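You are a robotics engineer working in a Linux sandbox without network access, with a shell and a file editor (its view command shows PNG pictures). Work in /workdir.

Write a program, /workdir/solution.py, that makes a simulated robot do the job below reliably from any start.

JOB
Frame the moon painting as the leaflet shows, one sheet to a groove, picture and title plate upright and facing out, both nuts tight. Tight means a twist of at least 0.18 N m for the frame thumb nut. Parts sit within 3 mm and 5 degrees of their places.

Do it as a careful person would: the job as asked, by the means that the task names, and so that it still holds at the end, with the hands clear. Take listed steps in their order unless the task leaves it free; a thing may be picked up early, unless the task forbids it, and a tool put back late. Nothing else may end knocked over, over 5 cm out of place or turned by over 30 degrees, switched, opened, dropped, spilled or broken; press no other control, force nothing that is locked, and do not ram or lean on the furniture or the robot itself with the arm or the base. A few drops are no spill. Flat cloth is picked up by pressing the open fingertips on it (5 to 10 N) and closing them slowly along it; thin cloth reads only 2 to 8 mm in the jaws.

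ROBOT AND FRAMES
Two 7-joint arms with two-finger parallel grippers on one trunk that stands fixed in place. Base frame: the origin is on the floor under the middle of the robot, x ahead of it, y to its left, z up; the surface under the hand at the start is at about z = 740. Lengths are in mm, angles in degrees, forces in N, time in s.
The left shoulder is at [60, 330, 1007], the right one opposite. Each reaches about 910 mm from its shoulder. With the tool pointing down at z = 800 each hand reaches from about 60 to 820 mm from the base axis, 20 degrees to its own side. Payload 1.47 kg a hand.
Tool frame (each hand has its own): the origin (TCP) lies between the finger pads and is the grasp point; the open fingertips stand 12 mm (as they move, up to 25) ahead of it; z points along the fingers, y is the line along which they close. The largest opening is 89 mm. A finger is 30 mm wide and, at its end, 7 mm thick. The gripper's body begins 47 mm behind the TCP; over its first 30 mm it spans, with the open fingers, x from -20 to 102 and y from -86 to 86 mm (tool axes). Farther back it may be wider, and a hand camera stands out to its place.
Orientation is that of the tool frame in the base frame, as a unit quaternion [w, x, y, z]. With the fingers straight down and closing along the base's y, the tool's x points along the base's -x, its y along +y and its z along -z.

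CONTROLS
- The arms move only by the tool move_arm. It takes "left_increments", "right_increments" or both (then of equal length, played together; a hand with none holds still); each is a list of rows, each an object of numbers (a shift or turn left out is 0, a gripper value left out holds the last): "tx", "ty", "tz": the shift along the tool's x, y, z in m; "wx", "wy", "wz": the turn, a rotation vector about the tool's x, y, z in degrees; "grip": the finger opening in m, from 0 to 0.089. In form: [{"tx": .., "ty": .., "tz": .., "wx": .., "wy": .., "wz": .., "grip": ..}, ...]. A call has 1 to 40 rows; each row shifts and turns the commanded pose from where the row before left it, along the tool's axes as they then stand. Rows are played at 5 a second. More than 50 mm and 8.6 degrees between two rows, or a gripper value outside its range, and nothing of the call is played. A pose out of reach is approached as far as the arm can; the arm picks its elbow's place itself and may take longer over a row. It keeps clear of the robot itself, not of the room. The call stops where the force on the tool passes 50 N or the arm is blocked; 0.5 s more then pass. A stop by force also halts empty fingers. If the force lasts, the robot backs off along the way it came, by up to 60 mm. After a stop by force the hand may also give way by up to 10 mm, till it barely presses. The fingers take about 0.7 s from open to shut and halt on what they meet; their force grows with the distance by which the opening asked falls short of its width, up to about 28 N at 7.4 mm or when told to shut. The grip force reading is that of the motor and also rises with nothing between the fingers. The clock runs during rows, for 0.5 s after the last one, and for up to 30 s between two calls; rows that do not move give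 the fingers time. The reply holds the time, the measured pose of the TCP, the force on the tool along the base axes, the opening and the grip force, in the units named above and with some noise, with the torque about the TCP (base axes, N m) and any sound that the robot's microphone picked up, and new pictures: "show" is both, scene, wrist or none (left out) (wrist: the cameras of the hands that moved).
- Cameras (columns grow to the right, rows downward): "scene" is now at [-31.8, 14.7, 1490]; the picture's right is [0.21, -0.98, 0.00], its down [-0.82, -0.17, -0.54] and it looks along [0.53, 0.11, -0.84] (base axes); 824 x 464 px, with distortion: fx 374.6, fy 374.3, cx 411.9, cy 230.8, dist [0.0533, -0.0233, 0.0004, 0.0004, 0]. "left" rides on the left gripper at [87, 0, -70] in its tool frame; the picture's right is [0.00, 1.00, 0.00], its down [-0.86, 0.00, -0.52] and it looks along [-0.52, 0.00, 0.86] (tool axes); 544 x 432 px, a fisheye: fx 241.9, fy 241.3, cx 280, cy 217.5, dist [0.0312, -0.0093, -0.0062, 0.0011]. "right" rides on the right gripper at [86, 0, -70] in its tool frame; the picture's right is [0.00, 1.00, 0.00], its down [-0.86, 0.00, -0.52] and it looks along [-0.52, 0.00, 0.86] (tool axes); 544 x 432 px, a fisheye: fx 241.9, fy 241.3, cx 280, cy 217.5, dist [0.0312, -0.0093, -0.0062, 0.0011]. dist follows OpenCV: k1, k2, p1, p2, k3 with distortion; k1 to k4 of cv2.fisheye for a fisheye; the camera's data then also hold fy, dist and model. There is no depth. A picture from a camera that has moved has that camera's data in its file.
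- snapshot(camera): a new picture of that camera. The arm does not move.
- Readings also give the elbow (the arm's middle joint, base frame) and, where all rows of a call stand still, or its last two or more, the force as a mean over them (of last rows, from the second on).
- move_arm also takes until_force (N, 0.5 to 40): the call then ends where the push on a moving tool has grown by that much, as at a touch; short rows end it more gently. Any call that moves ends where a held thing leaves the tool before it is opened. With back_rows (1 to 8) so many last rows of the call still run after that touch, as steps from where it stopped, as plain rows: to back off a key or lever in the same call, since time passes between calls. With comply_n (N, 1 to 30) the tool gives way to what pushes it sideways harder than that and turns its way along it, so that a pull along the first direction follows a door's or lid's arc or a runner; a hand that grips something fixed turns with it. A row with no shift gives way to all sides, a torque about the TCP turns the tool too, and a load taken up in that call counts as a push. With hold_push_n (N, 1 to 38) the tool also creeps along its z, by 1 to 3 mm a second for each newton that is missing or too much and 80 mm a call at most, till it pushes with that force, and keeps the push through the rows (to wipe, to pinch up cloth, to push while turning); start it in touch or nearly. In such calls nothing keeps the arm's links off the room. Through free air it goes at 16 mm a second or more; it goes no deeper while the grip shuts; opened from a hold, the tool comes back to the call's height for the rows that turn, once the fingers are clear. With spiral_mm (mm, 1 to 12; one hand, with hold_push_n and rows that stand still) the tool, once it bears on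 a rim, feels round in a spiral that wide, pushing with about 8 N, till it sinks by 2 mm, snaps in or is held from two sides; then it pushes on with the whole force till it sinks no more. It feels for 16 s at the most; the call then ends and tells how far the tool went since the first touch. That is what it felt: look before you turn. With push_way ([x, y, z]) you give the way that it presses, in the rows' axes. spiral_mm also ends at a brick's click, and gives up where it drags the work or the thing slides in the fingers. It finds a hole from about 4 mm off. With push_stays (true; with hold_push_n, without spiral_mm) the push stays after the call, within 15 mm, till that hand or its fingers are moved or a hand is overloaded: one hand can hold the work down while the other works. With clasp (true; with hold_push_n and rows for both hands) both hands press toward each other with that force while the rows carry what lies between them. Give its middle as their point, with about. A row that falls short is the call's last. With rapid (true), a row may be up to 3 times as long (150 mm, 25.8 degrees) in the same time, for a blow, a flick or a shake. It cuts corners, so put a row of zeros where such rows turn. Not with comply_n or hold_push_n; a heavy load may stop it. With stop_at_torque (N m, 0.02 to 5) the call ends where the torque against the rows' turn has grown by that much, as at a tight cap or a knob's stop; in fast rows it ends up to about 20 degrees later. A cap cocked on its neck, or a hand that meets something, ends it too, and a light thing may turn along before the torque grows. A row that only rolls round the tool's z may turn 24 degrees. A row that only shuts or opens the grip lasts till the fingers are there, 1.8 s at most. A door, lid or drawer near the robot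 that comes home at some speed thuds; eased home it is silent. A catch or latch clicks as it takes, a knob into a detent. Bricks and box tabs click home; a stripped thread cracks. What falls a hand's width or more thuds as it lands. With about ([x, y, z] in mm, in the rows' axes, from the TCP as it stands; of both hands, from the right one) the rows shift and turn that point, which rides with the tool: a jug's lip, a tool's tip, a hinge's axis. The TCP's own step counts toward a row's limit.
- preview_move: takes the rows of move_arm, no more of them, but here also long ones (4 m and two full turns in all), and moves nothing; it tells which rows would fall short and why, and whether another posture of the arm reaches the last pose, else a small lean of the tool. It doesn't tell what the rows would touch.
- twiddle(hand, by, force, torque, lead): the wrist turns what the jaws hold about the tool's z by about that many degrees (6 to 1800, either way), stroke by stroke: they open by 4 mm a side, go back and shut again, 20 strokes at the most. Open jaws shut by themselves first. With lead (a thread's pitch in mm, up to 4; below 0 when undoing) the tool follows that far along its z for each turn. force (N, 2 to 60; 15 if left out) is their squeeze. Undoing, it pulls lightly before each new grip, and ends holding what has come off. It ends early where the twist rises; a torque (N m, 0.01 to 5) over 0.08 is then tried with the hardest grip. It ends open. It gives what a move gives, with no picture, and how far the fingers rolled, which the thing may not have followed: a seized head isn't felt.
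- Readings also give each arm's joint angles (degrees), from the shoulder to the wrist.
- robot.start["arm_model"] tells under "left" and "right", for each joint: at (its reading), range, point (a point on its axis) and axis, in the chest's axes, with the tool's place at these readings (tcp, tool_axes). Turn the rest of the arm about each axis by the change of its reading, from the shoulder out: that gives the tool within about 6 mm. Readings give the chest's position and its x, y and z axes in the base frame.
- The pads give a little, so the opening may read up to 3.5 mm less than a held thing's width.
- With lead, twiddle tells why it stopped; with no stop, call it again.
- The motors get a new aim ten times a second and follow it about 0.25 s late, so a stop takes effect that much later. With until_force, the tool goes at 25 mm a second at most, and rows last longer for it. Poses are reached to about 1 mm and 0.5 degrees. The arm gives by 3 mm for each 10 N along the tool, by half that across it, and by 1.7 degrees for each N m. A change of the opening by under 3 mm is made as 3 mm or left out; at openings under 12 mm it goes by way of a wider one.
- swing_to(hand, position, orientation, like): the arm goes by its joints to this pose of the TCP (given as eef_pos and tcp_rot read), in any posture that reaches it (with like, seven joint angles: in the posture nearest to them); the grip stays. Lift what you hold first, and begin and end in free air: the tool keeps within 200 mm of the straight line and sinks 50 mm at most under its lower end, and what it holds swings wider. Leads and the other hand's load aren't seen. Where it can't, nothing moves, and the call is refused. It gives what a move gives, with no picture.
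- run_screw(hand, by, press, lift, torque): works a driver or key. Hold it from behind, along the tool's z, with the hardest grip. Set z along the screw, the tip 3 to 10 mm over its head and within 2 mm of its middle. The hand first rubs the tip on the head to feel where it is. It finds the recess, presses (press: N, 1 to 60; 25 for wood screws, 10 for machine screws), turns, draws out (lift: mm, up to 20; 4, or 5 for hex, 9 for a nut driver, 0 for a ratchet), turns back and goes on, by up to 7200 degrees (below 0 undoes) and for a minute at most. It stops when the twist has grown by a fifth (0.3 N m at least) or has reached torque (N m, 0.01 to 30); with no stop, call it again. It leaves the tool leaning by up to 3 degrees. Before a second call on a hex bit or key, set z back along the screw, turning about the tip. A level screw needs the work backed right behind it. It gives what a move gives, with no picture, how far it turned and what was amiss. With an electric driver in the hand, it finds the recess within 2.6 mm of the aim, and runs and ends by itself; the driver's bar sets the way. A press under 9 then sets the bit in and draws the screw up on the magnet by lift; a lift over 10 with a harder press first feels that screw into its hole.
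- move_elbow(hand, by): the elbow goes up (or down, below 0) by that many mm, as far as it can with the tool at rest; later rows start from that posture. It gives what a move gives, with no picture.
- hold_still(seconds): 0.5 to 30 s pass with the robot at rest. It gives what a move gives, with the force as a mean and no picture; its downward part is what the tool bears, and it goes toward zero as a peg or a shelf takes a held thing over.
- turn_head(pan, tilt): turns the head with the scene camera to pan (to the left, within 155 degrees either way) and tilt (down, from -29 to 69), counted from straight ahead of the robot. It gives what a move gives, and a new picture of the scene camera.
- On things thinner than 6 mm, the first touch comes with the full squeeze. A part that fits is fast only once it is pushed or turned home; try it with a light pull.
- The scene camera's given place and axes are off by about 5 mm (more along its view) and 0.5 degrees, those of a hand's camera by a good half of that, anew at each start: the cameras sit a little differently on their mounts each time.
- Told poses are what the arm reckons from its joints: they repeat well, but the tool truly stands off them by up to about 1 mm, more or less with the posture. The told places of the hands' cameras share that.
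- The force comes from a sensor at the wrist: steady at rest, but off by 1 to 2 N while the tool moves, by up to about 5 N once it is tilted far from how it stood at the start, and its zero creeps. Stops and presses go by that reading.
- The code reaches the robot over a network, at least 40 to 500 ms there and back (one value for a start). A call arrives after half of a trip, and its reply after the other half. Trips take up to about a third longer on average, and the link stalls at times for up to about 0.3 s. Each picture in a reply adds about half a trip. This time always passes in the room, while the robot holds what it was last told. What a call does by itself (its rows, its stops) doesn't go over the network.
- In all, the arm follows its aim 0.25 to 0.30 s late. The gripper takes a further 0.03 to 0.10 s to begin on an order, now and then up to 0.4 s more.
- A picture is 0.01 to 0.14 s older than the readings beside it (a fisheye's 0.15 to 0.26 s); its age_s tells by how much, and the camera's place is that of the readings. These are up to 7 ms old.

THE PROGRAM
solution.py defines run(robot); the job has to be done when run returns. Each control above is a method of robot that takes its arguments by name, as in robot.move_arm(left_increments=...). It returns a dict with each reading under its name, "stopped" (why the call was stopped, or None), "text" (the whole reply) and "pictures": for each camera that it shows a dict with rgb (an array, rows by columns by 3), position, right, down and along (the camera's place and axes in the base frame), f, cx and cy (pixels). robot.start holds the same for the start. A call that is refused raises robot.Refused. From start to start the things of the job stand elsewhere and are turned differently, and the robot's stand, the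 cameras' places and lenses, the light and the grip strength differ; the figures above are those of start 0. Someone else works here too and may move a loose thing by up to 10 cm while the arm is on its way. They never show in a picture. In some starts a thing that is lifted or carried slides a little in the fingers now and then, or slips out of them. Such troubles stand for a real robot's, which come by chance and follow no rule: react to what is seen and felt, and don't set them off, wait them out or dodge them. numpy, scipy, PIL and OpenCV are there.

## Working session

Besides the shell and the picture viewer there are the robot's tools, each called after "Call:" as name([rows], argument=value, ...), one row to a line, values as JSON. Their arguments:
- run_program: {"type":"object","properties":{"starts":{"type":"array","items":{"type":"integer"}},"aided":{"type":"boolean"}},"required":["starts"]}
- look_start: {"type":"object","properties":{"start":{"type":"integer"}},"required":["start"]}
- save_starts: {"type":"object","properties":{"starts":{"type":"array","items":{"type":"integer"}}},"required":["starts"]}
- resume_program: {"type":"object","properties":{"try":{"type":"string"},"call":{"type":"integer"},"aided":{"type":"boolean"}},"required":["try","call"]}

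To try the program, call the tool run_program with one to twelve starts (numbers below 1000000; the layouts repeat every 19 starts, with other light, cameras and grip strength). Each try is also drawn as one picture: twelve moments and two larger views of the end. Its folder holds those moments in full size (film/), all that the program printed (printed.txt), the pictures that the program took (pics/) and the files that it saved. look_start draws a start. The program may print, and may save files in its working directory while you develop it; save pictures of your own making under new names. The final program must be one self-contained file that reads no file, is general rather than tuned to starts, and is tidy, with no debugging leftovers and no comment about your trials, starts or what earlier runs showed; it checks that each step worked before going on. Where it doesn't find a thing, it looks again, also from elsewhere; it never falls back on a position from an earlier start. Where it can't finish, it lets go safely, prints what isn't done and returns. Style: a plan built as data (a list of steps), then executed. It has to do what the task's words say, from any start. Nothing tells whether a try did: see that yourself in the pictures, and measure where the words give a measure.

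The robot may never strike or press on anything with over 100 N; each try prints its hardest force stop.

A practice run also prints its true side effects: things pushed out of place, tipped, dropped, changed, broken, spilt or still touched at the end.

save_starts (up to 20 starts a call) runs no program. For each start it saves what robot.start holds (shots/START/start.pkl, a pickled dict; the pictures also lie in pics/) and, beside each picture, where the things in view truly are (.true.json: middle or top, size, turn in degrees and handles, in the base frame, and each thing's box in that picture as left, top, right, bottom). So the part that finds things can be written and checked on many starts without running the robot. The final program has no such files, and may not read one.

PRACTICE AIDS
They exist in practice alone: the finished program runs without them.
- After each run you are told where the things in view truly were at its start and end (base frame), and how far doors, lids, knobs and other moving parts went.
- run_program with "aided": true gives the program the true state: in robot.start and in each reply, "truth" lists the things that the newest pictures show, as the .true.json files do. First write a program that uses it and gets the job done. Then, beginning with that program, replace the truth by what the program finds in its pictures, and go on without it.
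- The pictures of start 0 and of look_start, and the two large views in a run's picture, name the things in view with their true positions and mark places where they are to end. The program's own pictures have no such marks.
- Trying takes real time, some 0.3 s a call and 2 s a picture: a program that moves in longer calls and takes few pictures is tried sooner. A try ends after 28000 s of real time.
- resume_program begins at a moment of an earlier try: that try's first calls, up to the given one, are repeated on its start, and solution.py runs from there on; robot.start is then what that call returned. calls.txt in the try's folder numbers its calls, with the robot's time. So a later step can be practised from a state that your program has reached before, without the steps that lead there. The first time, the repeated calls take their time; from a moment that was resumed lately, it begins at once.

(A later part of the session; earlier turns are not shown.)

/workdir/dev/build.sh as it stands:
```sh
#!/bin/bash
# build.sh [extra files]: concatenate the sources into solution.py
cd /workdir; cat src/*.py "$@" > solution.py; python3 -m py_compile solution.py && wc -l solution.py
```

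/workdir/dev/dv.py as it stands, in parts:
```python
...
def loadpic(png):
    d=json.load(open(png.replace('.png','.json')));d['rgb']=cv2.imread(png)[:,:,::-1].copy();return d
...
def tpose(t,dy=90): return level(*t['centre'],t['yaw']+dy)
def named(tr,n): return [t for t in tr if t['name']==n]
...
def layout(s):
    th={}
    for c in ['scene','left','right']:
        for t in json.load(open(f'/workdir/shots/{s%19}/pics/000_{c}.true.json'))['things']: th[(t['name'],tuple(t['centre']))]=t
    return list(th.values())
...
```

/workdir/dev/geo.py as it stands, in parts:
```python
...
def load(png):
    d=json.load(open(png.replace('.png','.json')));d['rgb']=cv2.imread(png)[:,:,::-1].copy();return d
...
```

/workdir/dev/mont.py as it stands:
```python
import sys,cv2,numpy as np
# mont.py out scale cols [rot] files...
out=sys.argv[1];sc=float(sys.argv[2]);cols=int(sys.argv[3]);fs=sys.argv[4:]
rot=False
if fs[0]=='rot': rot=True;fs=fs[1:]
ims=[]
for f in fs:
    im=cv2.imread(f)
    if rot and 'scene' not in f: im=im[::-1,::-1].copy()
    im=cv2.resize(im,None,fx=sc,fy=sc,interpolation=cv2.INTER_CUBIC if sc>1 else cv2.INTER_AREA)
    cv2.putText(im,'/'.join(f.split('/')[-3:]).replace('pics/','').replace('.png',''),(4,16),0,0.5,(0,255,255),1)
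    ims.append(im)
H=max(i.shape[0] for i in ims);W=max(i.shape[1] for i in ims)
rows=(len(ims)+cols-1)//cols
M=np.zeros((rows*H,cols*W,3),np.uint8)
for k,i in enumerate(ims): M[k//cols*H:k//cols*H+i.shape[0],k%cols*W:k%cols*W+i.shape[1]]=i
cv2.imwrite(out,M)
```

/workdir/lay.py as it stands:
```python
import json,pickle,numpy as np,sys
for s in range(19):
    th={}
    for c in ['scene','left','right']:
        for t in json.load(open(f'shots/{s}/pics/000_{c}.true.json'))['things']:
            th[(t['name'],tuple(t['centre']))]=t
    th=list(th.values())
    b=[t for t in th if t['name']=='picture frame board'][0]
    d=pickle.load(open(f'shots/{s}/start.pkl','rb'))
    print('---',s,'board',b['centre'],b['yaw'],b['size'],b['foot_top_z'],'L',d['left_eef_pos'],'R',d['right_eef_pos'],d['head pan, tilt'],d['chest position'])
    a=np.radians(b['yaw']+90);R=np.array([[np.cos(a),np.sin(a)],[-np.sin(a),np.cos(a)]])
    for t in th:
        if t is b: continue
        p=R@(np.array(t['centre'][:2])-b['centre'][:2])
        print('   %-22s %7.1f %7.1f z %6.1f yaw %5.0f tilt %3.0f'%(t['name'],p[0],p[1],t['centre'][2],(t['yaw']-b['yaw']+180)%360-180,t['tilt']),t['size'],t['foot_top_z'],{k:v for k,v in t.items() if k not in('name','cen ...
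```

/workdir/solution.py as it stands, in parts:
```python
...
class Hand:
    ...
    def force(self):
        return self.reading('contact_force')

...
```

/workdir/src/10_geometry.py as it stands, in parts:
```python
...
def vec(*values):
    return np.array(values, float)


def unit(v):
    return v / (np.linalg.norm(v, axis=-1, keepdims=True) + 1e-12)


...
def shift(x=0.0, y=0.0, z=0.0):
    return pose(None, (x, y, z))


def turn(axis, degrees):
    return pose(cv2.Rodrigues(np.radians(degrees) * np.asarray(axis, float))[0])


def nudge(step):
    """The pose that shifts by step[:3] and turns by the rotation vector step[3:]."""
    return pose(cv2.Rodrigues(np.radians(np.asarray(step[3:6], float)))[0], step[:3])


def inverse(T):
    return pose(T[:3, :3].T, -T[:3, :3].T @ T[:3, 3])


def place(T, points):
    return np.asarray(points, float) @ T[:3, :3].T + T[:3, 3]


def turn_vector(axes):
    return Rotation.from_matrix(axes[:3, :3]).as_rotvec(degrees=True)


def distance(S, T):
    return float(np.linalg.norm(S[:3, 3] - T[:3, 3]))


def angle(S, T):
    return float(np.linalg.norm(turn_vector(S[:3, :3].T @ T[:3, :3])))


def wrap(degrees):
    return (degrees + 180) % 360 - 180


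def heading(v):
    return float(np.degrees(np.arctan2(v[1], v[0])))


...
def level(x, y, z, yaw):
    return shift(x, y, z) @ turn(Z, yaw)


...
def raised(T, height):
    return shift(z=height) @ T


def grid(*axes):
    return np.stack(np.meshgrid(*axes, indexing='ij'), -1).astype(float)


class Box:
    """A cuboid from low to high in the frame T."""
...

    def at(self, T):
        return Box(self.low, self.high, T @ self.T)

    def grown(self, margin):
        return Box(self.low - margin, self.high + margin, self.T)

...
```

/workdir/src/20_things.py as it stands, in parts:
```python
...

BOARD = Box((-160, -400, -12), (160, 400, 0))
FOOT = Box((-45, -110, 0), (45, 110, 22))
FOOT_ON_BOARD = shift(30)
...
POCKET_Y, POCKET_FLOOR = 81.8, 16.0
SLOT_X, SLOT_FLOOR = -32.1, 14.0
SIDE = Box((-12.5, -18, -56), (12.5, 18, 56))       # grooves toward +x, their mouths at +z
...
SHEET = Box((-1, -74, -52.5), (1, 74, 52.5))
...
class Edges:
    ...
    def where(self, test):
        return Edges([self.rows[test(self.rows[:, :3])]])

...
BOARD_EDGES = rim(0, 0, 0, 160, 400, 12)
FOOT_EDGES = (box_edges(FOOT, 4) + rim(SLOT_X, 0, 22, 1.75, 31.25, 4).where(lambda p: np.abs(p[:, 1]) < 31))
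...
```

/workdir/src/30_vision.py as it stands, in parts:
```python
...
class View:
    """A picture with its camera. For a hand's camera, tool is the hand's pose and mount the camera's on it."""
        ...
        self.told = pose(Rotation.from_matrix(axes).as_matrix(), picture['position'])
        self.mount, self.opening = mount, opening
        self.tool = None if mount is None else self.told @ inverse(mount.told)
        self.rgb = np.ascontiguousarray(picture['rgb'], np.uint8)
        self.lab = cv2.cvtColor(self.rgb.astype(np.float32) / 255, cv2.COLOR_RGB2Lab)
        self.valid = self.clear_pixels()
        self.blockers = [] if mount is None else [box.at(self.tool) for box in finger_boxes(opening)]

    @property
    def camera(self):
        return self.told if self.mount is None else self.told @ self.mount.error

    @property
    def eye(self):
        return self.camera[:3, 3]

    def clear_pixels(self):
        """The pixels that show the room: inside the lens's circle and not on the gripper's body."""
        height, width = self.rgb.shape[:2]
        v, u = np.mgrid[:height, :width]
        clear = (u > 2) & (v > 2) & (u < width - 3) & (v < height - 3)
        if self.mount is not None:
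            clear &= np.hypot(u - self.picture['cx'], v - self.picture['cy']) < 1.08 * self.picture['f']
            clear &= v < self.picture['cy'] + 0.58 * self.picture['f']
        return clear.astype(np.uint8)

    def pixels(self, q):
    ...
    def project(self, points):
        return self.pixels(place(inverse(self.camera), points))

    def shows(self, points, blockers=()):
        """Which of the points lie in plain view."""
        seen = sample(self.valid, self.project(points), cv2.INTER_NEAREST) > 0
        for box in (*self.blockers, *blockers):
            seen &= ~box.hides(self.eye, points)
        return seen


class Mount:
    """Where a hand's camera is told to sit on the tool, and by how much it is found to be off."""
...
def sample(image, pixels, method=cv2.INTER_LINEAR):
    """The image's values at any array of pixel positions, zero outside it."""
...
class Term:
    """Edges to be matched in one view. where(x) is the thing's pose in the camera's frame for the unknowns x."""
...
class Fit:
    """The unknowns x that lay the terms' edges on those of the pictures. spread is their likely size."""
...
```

View /workdir/pics/m.png

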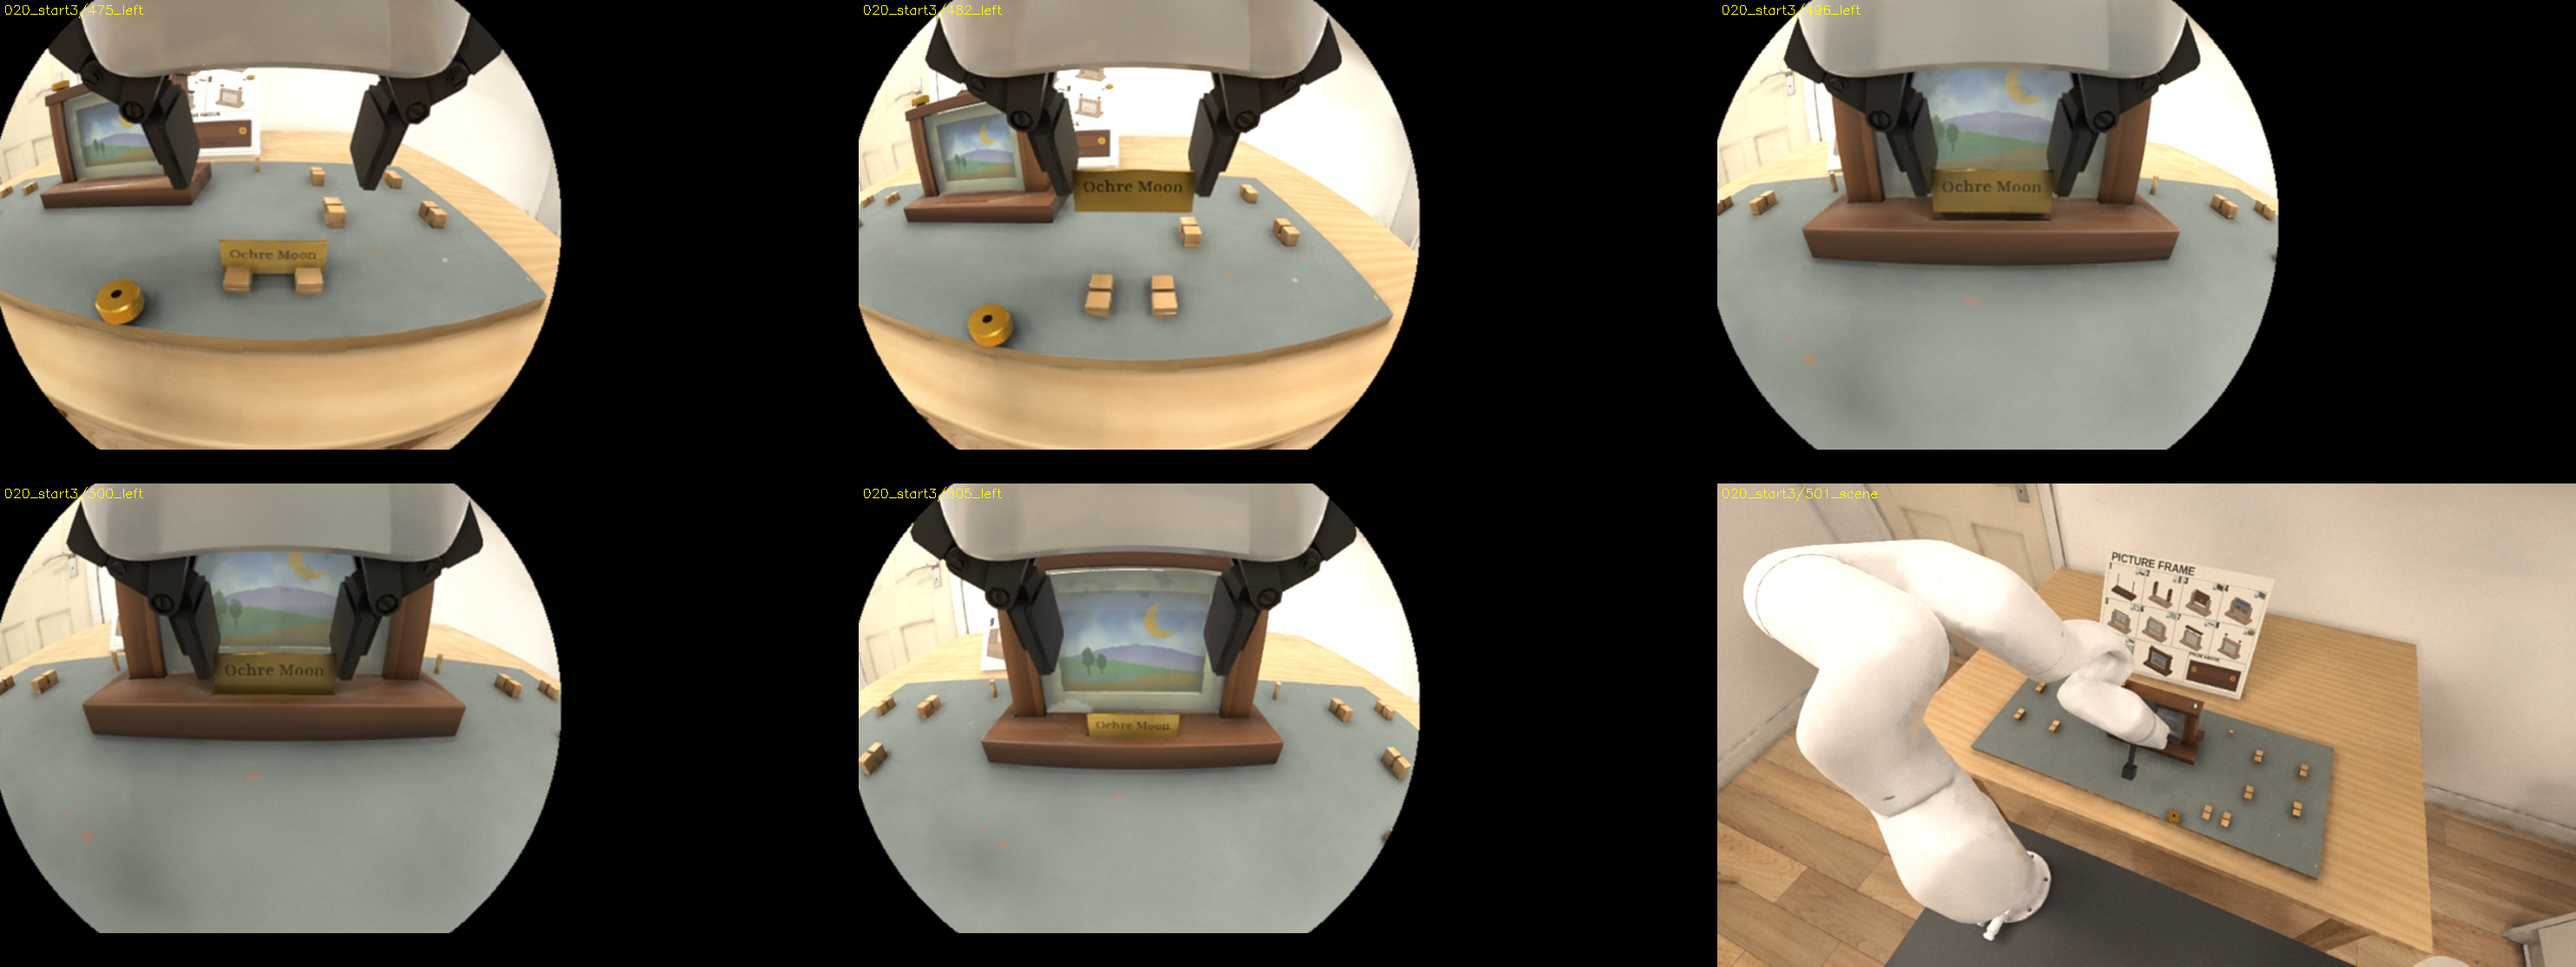

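```bash
cd /workdir && python3 lay.py | grep -E 'painting|plate|mount|backing|pane' | awk '{n=$1; for(i=1;i<=NF;i++) if($i=="yaw") y=$(i+1); print n, y}' | sort | uniq -c; python3 lay.py | grep -E 'painting|plate|mount|backing|pane' | awk '{k=$1; x[k]=x[k]" "$3","$4} END{for(k in x) print k, x[k]}'
python3 - <<'EOF'
p='/workdir/src/10_geometry.py';s=open(p).read()
s=s.replace('''    def at(self, T):
        return Box(self.low, self.high, T @ self.T)
''','''    @property
    def middle(self):
        return self.T @ shift(*(self.low + self.high) / 2)

    @property
    def half(self):
        return (self.high - self.low) / 2

    def at(self, T):
        return Box(self.low, self.high, T @ self.T)
''')
s=s.rstrip('\n')+'''


def clearance(poses, boxes, obstacles, enough=30.0):
    """For each pose, the least gap between the boxes that ride on it and the obstacles."""
    gaps = np.full(len(poses), enough)
    mine, my_half = np.asarray(poses)[:, None] @ [box.middle for box in boxes], np.array([box.half for box in boxes])
    theirs, their_half = np.array([box.middle for box in obstacles]), np.array([box.half for box in obstacles])
    my_span = (np.abs(mine[..., :3, :3]) * my_half[:, None]).sum(-1)
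    their_span = (np.abs(theirs[:, :3, :3]) * their_half[:, None]).sum(-1)
    apart = np.abs(mine[:, :, None, :3, 3] - theirs[:, :3, 3]) - my_span[:, :, None] - their_span
    i, j, k = np.nonzero(apart.max(-1) < enough)
    a, b = mine[i, j, :3, :3].transpose(0, 2, 1), theirs[k, :3, :3].transpose(0, 2, 1)
    across = np.cross(a[:, :, None], b[:, None]).reshape(-1, 9, 3)
    across = np.where(np.linalg.norm(across, axis=2, keepdims=True) > 1e-3, unit(across), Z)
    ways = np.concatenate([a, b, across], 1)
    gap = (np.abs(ways @ (mine[i, j, :3, 3] - theirs[k, :3, 3])[..., None])
           - np.abs(ways @ a.transpose(0, 2, 1)) @ my_half[j, :, None]
           - np.abs(ways @ b.transpose(0, 2, 1)) @ their_half[k, :, None])
    np.minimum.at(gaps, i, gap.max((1, 2), initial=-np.inf))
    return gaps


'''
open(p,'w').write(s)
EOF
cat > src/25_gripper.py <<'EOF'
# ---------------------------------------------------------------- the gripper

GRIPPER_BODY = [Box((-31, -56, -150), (31, 56, -47)),           # the housing
                Box((-59, -20, -140), (-25, 20, -76)),          # the cable's plug
                Box((25, -24, -115), (111, 24, -62)),           # the camera
                Box((-50, -50, -205), (50, 50, -110)),          # the wrist
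                Box((-105, -105, -300), (105, 105, -205))]      # wherever the forearm may join it


def tip_reach(opening):
    """How far the fingertips stand ahead of the TCP."""
    return float(np.interp(opening, (0, 20, 36, 50, 70, 89), (24.2, 25.2, 24.8, 23.0, 18.7, 12.6)))


def finger_boxes(opening):
    """Boxes round both fingers and their links, in the tool's frame."""
    half, tip = opening / 2, tip_reach(opening)
    knuckle = min(half + 52, 87)
    boxes = []
    for side in (1, -1):
        boxes.append(Box((-15, side * half, tip - 44), (15, side * (half + 7.5), tip)))
        boxes.append(Box((-9, side * half, tip - 44), (9, side * (half + 14), tip - 9)))
        boxes.append(Box((-12, side * half, -47), (12, side * (half + 27), tip - 33)))
        boxes.append(Box((-12, side * min(half, 22), -77), (12, side * knuckle, -30)))
    return boxes


def gripper_boxes(opening):
    return GRIPPER_BODY + finger_boxes(opening)


EOF
cat > src/50_hand.py <<'EOF'
# ---------------------------------------------------------------- moving a hand

DOWN = turn(Y, 180)                 # fingers down, the hand's camera toward the robot


class Trouble(Exception):
    """A step did not go as planned."""


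class Slipped(Trouble):
    """The held thing has left the fingers."""


def pointing_down(x, y, z, yaw, pitch=0.0):
    """A pose of the tool. Pitch leans it over to its camera's side."""
    return level(x, y, z, yaw) @ turn(Y, -pitch) @ DOWN


def lean_and_twist(T):
    """A tool's orientation as a twist about the vertical, followed by a lean (a rotation vector)."""
    axis = np.cross(-Z, T[:3, 2])
    lean = unit(axis) * np.degrees(np.arctan2(np.linalg.norm(axis), -T[2, 2]))
    return lean, heading((nudge(np.r_[0, 0, 0, -lean]) @ T @ DOWN)[:3, 0])


def between(S, T, step=40.0, extra_twist=0.0):
    """Poses along the straight way from S to T, the last being T."""
    (lean0, twist0), (lean1, twist1) = lean_and_twist(S), lean_and_twist(T)
    twist = wrap(twist1 - twist0) + extra_twist
    count = int(max(distance(S, T) / step, (abs(twist) + np.linalg.norm(lean1 - lean0)) / 7.5)) + 1
    return [nudge(np.r_[S[:3, 3] + s * (T[:3, 3] - S[:3, 3]), lean0 + s * (lean1 - lean0)])
            @ turn(Z, twist0 + s * twist) @ DOWN for s in np.arange(1, count + 1) / count]


def rows_through(start, poses):
    rows = []
    for T in poses:
        step = inverse(start) @ T
        values = np.r_[step[:3, 3] / 1000, turn_vector(step)]
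        rows.append({key: float(value) for key, value in zip(('tx', 'ty', 'tz', 'wx', 'wy', 'wz'), values)})
        start = T
    return rows


class Hand:
    """One arm with its gripper and camera."""

    ARM_LENGTH, WRIST_BEHIND, WRIST_OFFSET = 649.0, 247.0, 76.0

    def __init__(self, robot, name):
        self.robot, self.name, self.reply = robot, name, robot.start
        self.sign = 1 if name == 'left' else -1
        self.mount = Mount(self.pose, robot.start['pictures'][name])
        self.shoulder = vec(*robot.start['chest position']) + robot.start['arm_model'][name]['point'][0]
        self.rest = shift(*self.shoulder) @ pointing_down(220, 240 * self.sign, 90, 130 * self.sign)

    def reading(self, key):
        return np.array(self.reply[f'{self.name}_{key}'], float)

    @property
    def pose(self):
        w, x, y, z = self.reading('tcp_rot')
        return pose(Rotation.from_quat([x, y, z, w]).as_matrix(), self.reading('eef_pos'))

    @property
    def opening(self):
        return float(self.reading('opening'))

    # What the arm can reach

    def spare_reach(self, T):
        """By how much the arm is longer than it needs to be for this pose, or for each of these."""
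        T = np.asarray(T)
        way = T[..., :3, 2]
        to_wrist = T[..., :3, 3] - self.WRIST_BEHIND * way - self.shoulder
        across = unit(to_wrist - (to_wrist * way).sum(-1, keepdims=True) * way)
        return self.ARM_LENGTH - np.linalg.norm(to_wrist - self.WRIST_OFFSET * across, axis=-1)

    def within_reach(self, T, spare=15.0):
        """The pose, drawn toward the shoulder as far as need be."""
        inward = unit((self.shoulder - T[:3, 3]) * (1, 1, 0))
        poses = [shift(*inward * back) @ T for back in range(0, 500, 5)]
        return poses[int(np.argmax(self.spare_reach(poses) > spare))]

    def roll(self, T):
        """About where the last joint stands at this pose, from -180 to 180."""
        return (self.sign * (lean_and_twist(T)[1] - heading(T[:3, 3] - self.shoulder))) % 360 - 180

    def windings(self, T):
        """The whole turns to add on the way to T so that the last joint stays in its range, the likeliest first."""
        S = self.pose
        swing = wrap(heading(T[:3, 3] - self.shoulder) - heading(S[:3, 3] - self.shoulder))
        twist = wrap(lean_and_twist(T)[1] - lean_and_twist(S)[1])
        joint = self.reading('joint angles')[6]
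        roll = joint + wrap(self.roll(S) - joint)
        ends = {extra: abs(roll + self.sign * (twist + extra - swing)) for extra in (0, 360, -360)}
        return sorted((extra for extra in ends if ends[extra] < 215), key=ends.get)

    def reaches(self, poses):
        """Whether the robot says that it can pass through these poses from where it is."""
        if len(poses) > 40:
            poses = [poses[i] for i in np.linspace(0, len(poses) - 1, 40).round().astype(int)]
        try:
            reply = self.robot.preview_move(**{f'{self.name}_increments': rows_through(self.pose, poses)})
        except self.robot.Refused:
            return False
        return 'fall short' not in reply['text']

    # Moves

    def call(self, control, **arguments):
        """One call to the robot. Gives why it stopped, or ''."""
        try:
            self.reply = getattr(self.robot, control)(**arguments)
        except self.robot.Refused as refusal:
            raise Trouble(f'the {self.name} arm refused a move: {refusal}') from None
        stopped = self.reply['stopped'] or ''
        if 'left the tool' in stopped:
            raise Slipped(f'it slipped out of the {self.name} hand')
        return stopped

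    def play(self, rows, **options):
        return self.call('move_arm', **{f'{self.name}_increments': rows}, **options)

    def look(self):
        self.play([{}], show='wrist')
        return View(self.reply['pictures'][self.name], self.mount, self.opening)

    def grip(self, opening):
        self.play([{'grip': opening / 1000}, {}])

    def follow(self, poses, **options):
        """Pass through the poses. True if a touch (until_force) ended the move."""
        for first in range(0, len(poses), 40):
            part = poses[first:first + 40]
            stopped = self.play(rows_through(self.pose, part), **options)
            if 'as much as was asked' in stopped:
                return True
            if stopped or distance(self.pose, part[-1]) > 6 or angle(self.pose, part[-1]) > 3:
                raise Trouble(f'the {self.name} hand did not get to its pose {stopped}'.strip())
        return False

    def move(self, T, step=40.0):
        self.follow(between(self.pose, T, step))

    def settle(self, T):
        """Go to a pose nearby, and take out what the readings show it to be off."""
        for _ in range(3):
            self.move(T, 15)
            self.play([{}])
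            if distance(self.pose, T) < 0.45 and angle(self.pose, T) < 0.25:
                break

    def touch(self, T, force, step=2.5):
        """Go toward T until something pushes back with the force. True if it did."""
        return self.follow(between(self.pose, T, step), until_force=force)

    def ways(self, goal, boxes, obstacles):
        """Clear ways to the goal for the boxes on the tool: straight there, or up, across and down."""
        start = self.pose
        ends = clearance([start, goal], boxes, obstacles)
        lowest = max(start[2, 3], goal[2, 3])
        for extra, room in itertools.product(self.windings(goal), (28, 14, 6)):
            for rise in (0, 40, 80, 120, 160, 200, 250, 300):
                up, down = (self.within_reach(raised(T, lowest + rise - T[2, 3]), 8) for T in (start, goal))
                if rise == 0 and min(ends) >= room:
                    up, down = start, goal
                legs = between(start, up, 10), between(up, down, 10, extra), between(down, goal, 10)
                needs = min(ends[0] - 1, room), min(max(ends.min() - 1, 6), room), min(ends[1] - 1, room)
                needs = (needs[0], room if distance(start, goal) > 60 else needs[1], needs[2])
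                if all(clearance(leg, boxes, obstacles).min() >= need for leg, need in zip(legs, needs)):
                    yield between(start, up, 25) + between(up, down, 40, extra) + between(down, goal, 25)
                    break

    def travel(self, goal, obstacles, load=()):
        """Go to the goal clear of the obstacles. False, with no move made, if there is no way."""
        for way in self.ways(goal, gripper_boxes(self.opening) + list(load), obstacles):
            if self.reaches(way):
                self.follow(way)
                return True
        return False


EOF
```

```text
     19 acrylic 0
     19 backing 0
     19 moon 0
     19 title 0
     19 window 0
acrylic  60.9,-290.1 65.1,-288.9 63.1,-288.9 60.0,-290.0 62.0,-290.0 60.0,-290.0 62.0,-289.1 64.1,-288.9 63.0,-290.0 65.3,-290.0 63.1,-289.9 60.9,-290.1 62.1,-290.0 61.1,-290.0 62.0,-290.0 62.9,-290.4 62.0,-290.0 65.0,-289.0 63.0,-290.0
window  -41.9,290.8 -45.1,289.6 -44.1,290.3 -40.0,291.0 -43.0,290.0 -41.0,291.0 -43.9,290.8 -44.1,290.3 -44.0,290.0 -45.2,289.0 -43.1,290.3 -41.9,290.8 -42.1,290.3 -42.1,290.3 -42.0,290.0 -42.9,289.7 -43.0,290.0 -45.0,290.0 -43.0,290.0
moon  -44.1,-289.3 -40.9,-290.6 -41.9,-289.8 -45.0,-289.0 -43.0,-290.0 -46.0,-289.0 -43.1,-289.3 -40.9,-289.8 -42.0,-290.0 -40.9,-290.5 -42.9,-289.8 -44.1,-289.3 -42.9,-289.8 -44.9,-289.8 -43.0,-290.0 -43.2,-290.7 -43.0,-290.0 -40.0,-290.0 -42.0,-290.0
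title  -116.3,-189.0 -113.4,-191.1 -114.7,-190.0 -116.0,-189.0 -115.0,-190.0 -117.0,-189.0 -115.3,-190.0 -113.7,-190.0 -115.0,-191.0 -113.1,-191.2 -114.7,-190.0 -116.3,-189.0 -114.7,-190.0 -115.7,-189.0 -115.0,-190.0 -114.7,-190.1 -115.0,-190.0 -113.0,-191.0 -114.0,-190.0
backing  58.1,290.0 54.9,290.1 55.9,291.0 60.0,290.0 57.0,290.0 59.0,290.0 56.1,290.1 55.9,291.0 56.0,290.0 54.9,290.3 56.9,290.0 58.1,290.0 57.9,290.1 57.9,290.1 58.0,290.0 57.2,290.2 57.0,290.0 55.0,291.0 56.0,290.0
```

```bash
cd /workdir && cat > src/35_board.py <<'EOF'
# ---------------------------------------------------------------- finding the board

def find_board(view):
    """The board's rough pose from the head camera: the rectangle that is least warm against the table round it."""
    rgb = view.rgb.astype(np.float32) + 4
    warmth = np.dstack([(rgb[..., 0] - rgb[..., 2]) / rgb.sum(2), view.valid]).astype(np.float32)
    cell = 4.0
    outline = grid(np.arange(-176, 177, cell), np.arange(-416, 417, cell), [0])[:, :, 0]
    off = np.maximum(np.abs(outline[..., 0]) - BOARD.half[0], np.abs(outline[..., 1]) - BOARD.half[1])
    rings = [((off * side > 2) & (off * side < 16)).astype(np.float32) for side in (1, -1)]
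    best = (0.0, None)
    for yaw in np.arange(-30, 30.1, 1.0):
        points = place(level(450, 0, TABLE_HEIGHT + 12, yaw), grid(np.arange(-480, 481, cell), np.arange(-860, 861, cell), [0]))[:, :, 0]
        plan = sample(warmth, view.project(points))
        seen = (plan[..., 1] > 0.99).astype(np.float32)
        outside, inside = (cv2.filter2D(np.clip(plan[..., 0], -0.05, 0.25) * seen, -1, ring)
                           / np.maximum(cv2.filter2D(seen, -1, ring), 0.8 * ring.sum()) for ring in rings)
        score = (outside - inside)[44:-44, 104:-104]
        i, j = np.unravel_index(score.argmax(), score.shape)
        if score[i, j] > best[0]:
            best = (score[i, j], level(*points[i + 44, j + 104], yaw))
    return best[1] if best[0] > 0.04 else None


def calibrate(views, board):
    """Fit the board, the foot and the mounts of the hand cameras to the views. Gives the two poses and the support."""
    mounts = list(dict.fromkeys(view.mount for view in views))
    first_view = 7 + 6 * len(mounts)

    def camera(x, number):
        view = views[number]
        own, slip = 7 + 6 * mounts.index(view.mount), first_view + 3 * number
        return shift(*x[slip:slip + 3]) @ view.camera @ nudge(x[own:own + 6])

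    foot = board @ FOOT_ON_BOARD
    for reaches in ((14, 10, 6, 4), (8, 5, 3), (3, 2, 2)):
        standing = [FOOT.at(foot)] + [SHEET.at(board @ shift(*stand, 56)).grown(5) for stand in SHEET_STANDS]
        terms = []
        for number, view in enumerate(views):
            terms.append(Term(view, BOARD_EDGES, lambda x, n=number: inverse(camera(x, n)) @ board @ level(*x[:4]), standing))
            if reaches[0] < 10:
                terms.append(Term(view, FOOT_EDGES, lambda x, n=number: inverse(camera(x, n)) @ foot @ level(*x[4:6], x[2], x[6]),
                                  standing[1:]))
        fit = Fit(terms, [10, 10, 4, 2, 5, 5, 2] + [3, 3, 3, 0.4, 0.4, 0.4] * len(mounts) + [0.4] * 3 * len(views), reaches)
        for number, mount in enumerate(mounts):
            mount.error = mount.error @ nudge(fit.x[7 + 6 * number:13 + 6 * number])
        board = board @ level(*fit.x[:4])
        foot = board @ FOOT_ON_BOARD if reaches[0] >= 10 else foot @ level(*fit.x[4:6], fit.x[2], fit.x[6])
    return board, foot, fit.support


EOF
python3 - <<'EOF'
p='/workdir/src/20_things.py';s=open(p).read()
s=s.replace("BOARD = Box((-160","TABLE_HEIGHT = 740.0\nBOARD = Box((-160")
s=s.replace("PEGS =","SHEET_STANDS = ((60, 290), (-45, -290), (-45, 290), (60, -290))\nPEGS =")
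s=s.replace("SLOT_X, SLOT_FLOOR = -32.1, 14.0","SLOT_X, SLOT_FLOOR = -32.1, 16.0")
s=s.replace("FOOT = Box((-45, -110, 0), (45, 110, 22))","FOOT = Box((-45, -110, 0), (45, 110, 21.5))")
open(p,'w').write(s)
EOF
cat > dev/x_survey.py <<'EOF'
import pickle
SURVEY = ((-30, 270, 270, 70, 0), (110, 240, 280, 165, 0), (10, 120, 240, 265, 0), (-70, 60, 250, 180, -20),
          (-70, -10, 260, 95, 20), (110, -10, 280, 30, 0))
def run(robot):
    hands=[Hand(robot,'left'),Hand(robot,'right')]
    obst=[Box((-2000,-2000,0),(2000,2000,TABLE_HEIGHT+180))]
    for h in hands: 
        if not h.travel(h.rest,obst): print('no rest',h.name)
    out=[]
    r=robot.turn_head(pan=14,tilt=54); out.append(('scene',r['pictures']['scene'],None))
    B=find_board(View(r['pictures']['scene']))
    views=[];log=[]
    for h in hands:
        for x,y,z,yaw,pitch in SURVEY:
            T=h.within_reach(B@pointing_down(x,y*h.sign,z,yaw*h.sign,pitch))
            if h.travel(T,obst):
                v=h.look(); views.append(v); out.append((h.name,v.picture,h.opening)); log.append((h.name,round(h.roll(T)),h.reading('joint angles').round().tolist()))
            else: print('unreachable',h.name,x,y,round(h.roll(T)))
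        if not h.travel(h.rest,obst): print('no rest',h.name)
        log.append((h.name,'rest',h.reading('joint angles').round().tolist()))
    h.grip(0); print('grip',h.reading('grip_force'))
    pickle.dump(dict(views=out,mounts={h.name:h.mount.told for h in hands},truth=None,B=B,log=log),open('survey.pkl','wb'))
EOF
cat > dev/t_board.py <<'EOF'
from dv import *
import time
for s in range(19):
    v=View(loadpic(f'/workdir/shots/{s}/pics/000_scene.png'));t=time.time()
    B=find_board(v);T=tpose(named(layout(s),'picture frame board')[0])
    print(s,None if B is None else ((B[:3,3]-T[:3,3]),heading(B[:3,0])-heading(T[:3,0])),'%.1f'%(time.time()-t))
EOF
cd dev && python3 t_board.py; cd .. ; dev/build.sh dev/x_survey.py
```

```text
0 (array([-6.,  4., -5.]), -1.0) 1.6
1 (array([ 1.99,  1.86, -5.  ]), 0.0) 1.5
2 (array([-6.46,  7.41, -5.  ]), 0.0) 1.5
3 (array([ 5.,  8., -5.]), 0.0) 1.5
4 (array([-9., 14., -5.]), 0.0) 1.5
5 (array([-12.,  12.,  -5.]), 0.0) 1.6
6 (array([-14.66, -11.6 ,  -5.  ]), 0.0) 1.6
7 (array([-15., -10.,  -5.]), 1.0) 1.6
8 (array([ 1.29, -4.14, -5.  ]), 1.0) 1.5
9 (array([-0.72,  1.13, -5.  ]), 0.0) 1.5
10 (array([ 3.59, -0.2 , -5.  ]), -1.0) 1.5
11 (array([ 1.31,  5.87, -5.  ]), 0.0) 1.5
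12 (array([-13.52,   3.5 ,  -5.  ]), 0.0) 1.6
13 (array([-7.99,  5.16, -5.  ]), 0.0) 1.6
14 (array([ 1., 16., -5.]), 0.0) 1.6
15 (array([ 6.37,  3.94, -5.  ]), 0.0) 1.5
16 (array([ 5.,  6., -5.]), 0.0) 1.6
17 (array([10.,  4., -5.]), 0.0) 1.5
18 (array([-15.52,   3.33,  -5.  ]), 1.0) 1.6
687 solution.py
```

```bash
cd /workdir && python3 - <<'EOF'
p='/workdir/src/35_board.py';s=open(p).read()
a=s.index('def find_board');b=s.index('def calibrate')
s=s[:a]+'''def find_board(views):
    """The board's rough pose: the rectangle that is least warm against the table round it. None if there is none."""
    points = grid(np.arange(-100, 1000, 4), np.arange(-900, 1000, 4), [TABLE_HEIGHT - BOARD.low[2]])[:, :, 0]
    total, count = np.zeros((2, *points.shape[:2]), np.float32)
    for view in views:
        rgb = sample(view.rgb, view.project(points)) + 4.0
        seen = view.shows(points)
        total += seen * np.clip((rgb[..., 0] - rgb[..., 2]) / rgb.sum(2), -0.05, 0.25)
        count += seen
    patch = grid(np.arange(-400, 401, 4), np.arange(-460, 461, 4), [0])[:, :, 0]
    best = (0.04, None)
    for yaw in range(-30, 31):
        off = (np.abs(place(turn(Z, -yaw), patch)) - BOARD.half)[..., :2].max(2)
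        rings = [np.float32((off * side > 2) & (off * side < 16)) for side in (1, -1)]
        (outside, seen_out), (inside, seen_in) = (
            [cv2.filter2D(np.float32(plan), -1, ring / ring.sum(), borderType=cv2.BORDER_CONSTANT)
             for plan in (total / np.maximum(count, 1), count > 0)] for ring in rings)
        score = (outside / (seen_out + 0.01) - inside / (seen_in + 0.01)) * np.minimum(seen_out, seen_in)
        where = np.unravel_index(score.argmax(), score.shape)
        if score[where] > best[0]:
            best = (score[where], level(*points[where], yaw))
    return best[1]


'''+s[b:]
open(p,'w').write(s)
EOF
sed -i 's/find_board(v)/find_board([v])/' dev/t_board.py; sed -i "s/find_board(View(r\['pictures'\]\['scene'\]))/find_board([View(r['pictures']['scene'])])/" dev/x_survey.py; cd dev && python3 t_board.py | tr '\n' ' '; cd .. ; dev/build.sh dev/x_survey.py
```

```text
0 (array([-8.,  4., -5.]), 0.0) 1.7 1 (array([ 4.,  1., -5.]), 0.0) 1.7 2 (array([-6.,  7., -5.]), 0.0) 1.7 3 (array([ 7.,  8., -5.]), 0.0) 1.7 4 (array([-11.,  14.,  -5.]), 0.0) 1.7 5 (array([-14.,  12.,  -5.]), 0.0) 1.7 6 (array([-14., -12.,  -5.]), 1.0) 1.7 7 (array([-13., -10.,  -5.]), 0.0) 1.7 8 (array([ 2., -3., -5.]), 1.0) 1.7 9 (array([-2., -1., -5.]), 0.0) 1.7 10 (array([ 5., -3., -5.]), -1.0) 1.7 11 (array([ 0.,  5., -5.]), 0.0) 1.6 12 (array([-12.,   2.,  -5.]), 0.0) 2.0 13 (array([-9.,  4., -5.]), 0.0) 1.8 14 (array([-1., 16., -5.]), 0.0) 1.7 15 (array([ 8.,  4., -5.]), 0.0) 1.7 16 (array([ 3.,  6., -5.]), 0.0) 1.6 17 (array([ 8.,  4., -5.]), 0.0) 1.6 18 (array([-15.,   3.,  -5.]), 1.0) 1.7 689 solution.py
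```

Call:
run_program(starts=[19,20])

```text
start 19: the program ran to its end; ended at 80 s after 46 calls; force stops 0; side effects: none; picture: runs/021_start19/film.png
truly, at the start (base frame, mm): frame foot middle [422.0, 89.0, 829.0], turned -89.0 degrees; grooved frame side middle [595.0, 52.0, 791.0], turned 90.0 degrees; grooved frame side middle [597.0, -87.0, 789.0], turned 1.0 degrees; backing board middle [445.0, 379.0, 808.0], turned -89.0 degrees; moon painting middle [353.0, -202.0, 808.0], turned -89.0 degrees; window mount middle [345.0, 378.0, 808.0], turned -89.0 degrees; acrylic pane middle [458.0, -201.0, 808.0], turned -89.0 degrees; frame top rail middle [283.0, 79.0, 759.0], turned 92.0 degrees; title plate middle [279.0, -103.0, 767.0], turned -89.0 degrees; frame thumb nut middle [318.0, 220.0, 759.0], turned 105.0 degrees; frame thumb nut middle [487.0, -101.0, 759.0], turned 19.0 degrees; picture frame board middle [392.0, 88.0, 757.0], turned -89.0 degrees; picture frame leaflet middle [710.0, 122.0, 873.0], turned -93.0 degrees
truly, at the end (base frame, mm): frame foot middle [422.0, 89.0, 829.0], turned -89.0 degrees; grooved frame side middle [595.0, 52.0, 791.0], turned 90.0 degrees; grooved frame side middle [597.0, -87.0, 789.0], turned 1.0 degrees; backing board middle [445.0, 379.0, 808.0], turned -89.0 degrees; moon painting middle [353.0, -202.0, 808.0], turned -89.0 degrees; window mount middle [345.0, 378.0, 808.0], turned -89.0 degrees; acrylic pane middle [458.0, -201.0, 808.0], turned -89.0 degrees; frame top rail middle [283.0, 79.0, 759.0], turned 92.0 degrees; title plate middle [279.0, -103.0, 767.0], turned -89.0 degrees; frame thumb nut middle [318.0, 220.0, 759.0], turned 105.0 degrees; frame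 thumb nut middle [487.0, -101.0, 759.0], turned 19.0 degrees
grip 23.0

start 20: the program ran to its end; ended at 83 s after 46 calls; force stops 0; side effects: none; picture: runs/021_start20/film.png
truly, at the start (base frame, mm): frame foot middle [570.0, 110.0, 829.0], turned -92.0 degrees; grooved frame side middle [397.0, 174.0, 808.0], turned 112.0 degrees; grooved frame side middle [400.0, 85.0, 808.0], turned 5.0 degrees; backing board middle [605.0, 399.0, 808.0], turned -92.0 degrees; moon painting middle [489.0, -178.0, 808.0], turned -92.0 degrees; window mount middle [505.0, 402.0, 808.0], turned -92.0 degrees; acrylic pane middle [595.0, -180.0, 808.0], turned -92.0 degrees; frame top rail middle [455.0, 113.0, 759.0], turned -92.0 degrees; title plate middle [420.0, -76.0, 767.0], turned -92.0 degrees; frame thumb nut middle [570.0, 280.0, 759.0], turned 95.0 degrees; frame thumb nut middle [478.0, -33.0, 759.0], turned -145.0 degrees; picture frame board middle [540.0, 111.0, 757.0], turned -92.0 degrees
truly, at the end (base frame, mm): frame foot middle [570.0, 110.0, 829.0], turned -92.0 degrees; grooved frame side middle [397.0, 174.0, 808.0], turned 112.0 degrees; grooved frame side middle [400.0, 85.0, 808.0], turned 5.0 degrees; backing board middle [605.0, 399.0, 808.0], turned -92.0 degrees; moon painting middle [489.0, -178.0, 808.0], turned -92.0 degrees; window mount middle [505.0, 402.0, 808.0], turned -92.0 degrees; acrylic pane middle [595.0, -180.0, 808.0], turned -92.0 degrees; frame top rail middle [455.0, 113.0, 759.0], turned -92.0 degrees; title plate middle [420.0, -76.0, 767.0], turned -92.0 degrees; frame thumb nut middle [570.0, 280.0, 759.0], turned 95.0 degrees; frame thumb nut middle [478.0, -33.0, 759.0], turned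 -145.0 degrees
grip 22.4
```

```bash
cd /workdir && python3 - <<'EOF'
import glob,subprocess,pickle
f=sorted(glob.glob('runs/021_start19/pics/*.png'))[3:]
subprocess.run(['python3','dev/mont.py','pics/m.png','0.75','4']+f[1:])
for s in (19,20):
    for l in pickle.load(open(f'runs/021_start{s}/survey.pkl','rb'))['log']: print(l)
EOF
```

```text
('left', -115, [12.0, -37.0, -14.0, 140.0, -9.0, 77.0, -106.0])
('left', -15, [1.0, -8.0, -1.0, 115.0, -0.0, 73.0, -14.0])
('left', 105, [-4.0, -24.0, 20.0, 135.0, 8.0, 68.0, 97.0])
('left', 35, [23.0, -48.0, 17.0, 154.0, 1.0, 56.0, 37.0])
('left', -40, [36.0, -9.0, 14.0, 118.0, -9.0, 88.0, -33.0])
('left', -120, [27.0, 5.0, 2.0, 100.0, -0.0, 75.0, -120.0])
('left', 'rest', [-10.0, -34.0, -26.0, 122.0, -14.0, 89.0, -82.0])
('right', -85, [54.0, -29.0, -22.0, 133.0, -11.0, 75.0, -74.0])
('right', 6, [41.0, 1.0, -19.0, 105.0, 0.0, 74.0, 6.0])
('right', 125, [47.0, -3.0, -5.0, 116.0, -0.0, 67.0, 126.0])
('right', 53, [61.0, -13.0, -0.0, 129.0, -21.0, 56.0, 71.0])
('right', -27, [63.0, 22.0, -0.0, 80.0, -8.0, 97.0, -23.0])
('right', -107, [40.0, 31.0, 7.0, 64.0, -3.0, 85.0, -105.0])
('right', 'rest', [-1.0, -37.0, -32.0, 122.0, -18.0, 90.0, -78.0])
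('left', -117, [18.0, -4.0, -22.0, 112.0, -2.0, 72.0, -115.0])
('left', -17, [17.0, 27.0, -26.0, 72.0, 12.0, 83.0, -24.0])
('left', 96, [46.0, 8.0, -36.0, 105.0, 4.0, 68.0, 93.0])
('left', 21, [55.0, -21.0, -28.0, 135.0, -25.0, 48.0, 40.0])
('left', -56, [61.0, 11.0, -26.0, 97.0, -10.0, 86.0, -50.0])
('left', -129, [31.0, 38.0, -18.0, 54.0, 11.0, 89.0, -134.0])
('left', 'rest', [8.0, -40.0, -36.0, 121.0, -22.0, 92.0, -73.0])
('right', -89, [62.0, 0.0, -42.0, 108.0, 0.0, 72.0, -89.0])
('right', 4, [47.0, 39.0, -51.0, 63.0, 29.0, 90.0, -11.0])
('right', 119, [80.0, 41.0, -71.0, 82.0, 39.0, 83.0, 96.0])
('right', 43, [118.0, 23.0, -79.0, 109.0, 11.0, 52.0, 38.0])
('right', -37, [71.0, 45.0, -41.0, 51.0, 14.0, 106.0, -46.0])
('right', -112, [50.0, 42.0, -28.0, 50.0, 18.0, 92.0, -120.0])
('right', 'rest', [24.0, -50.0, -43.0, 120.0, -32.0, 99.0, -62.0])
```

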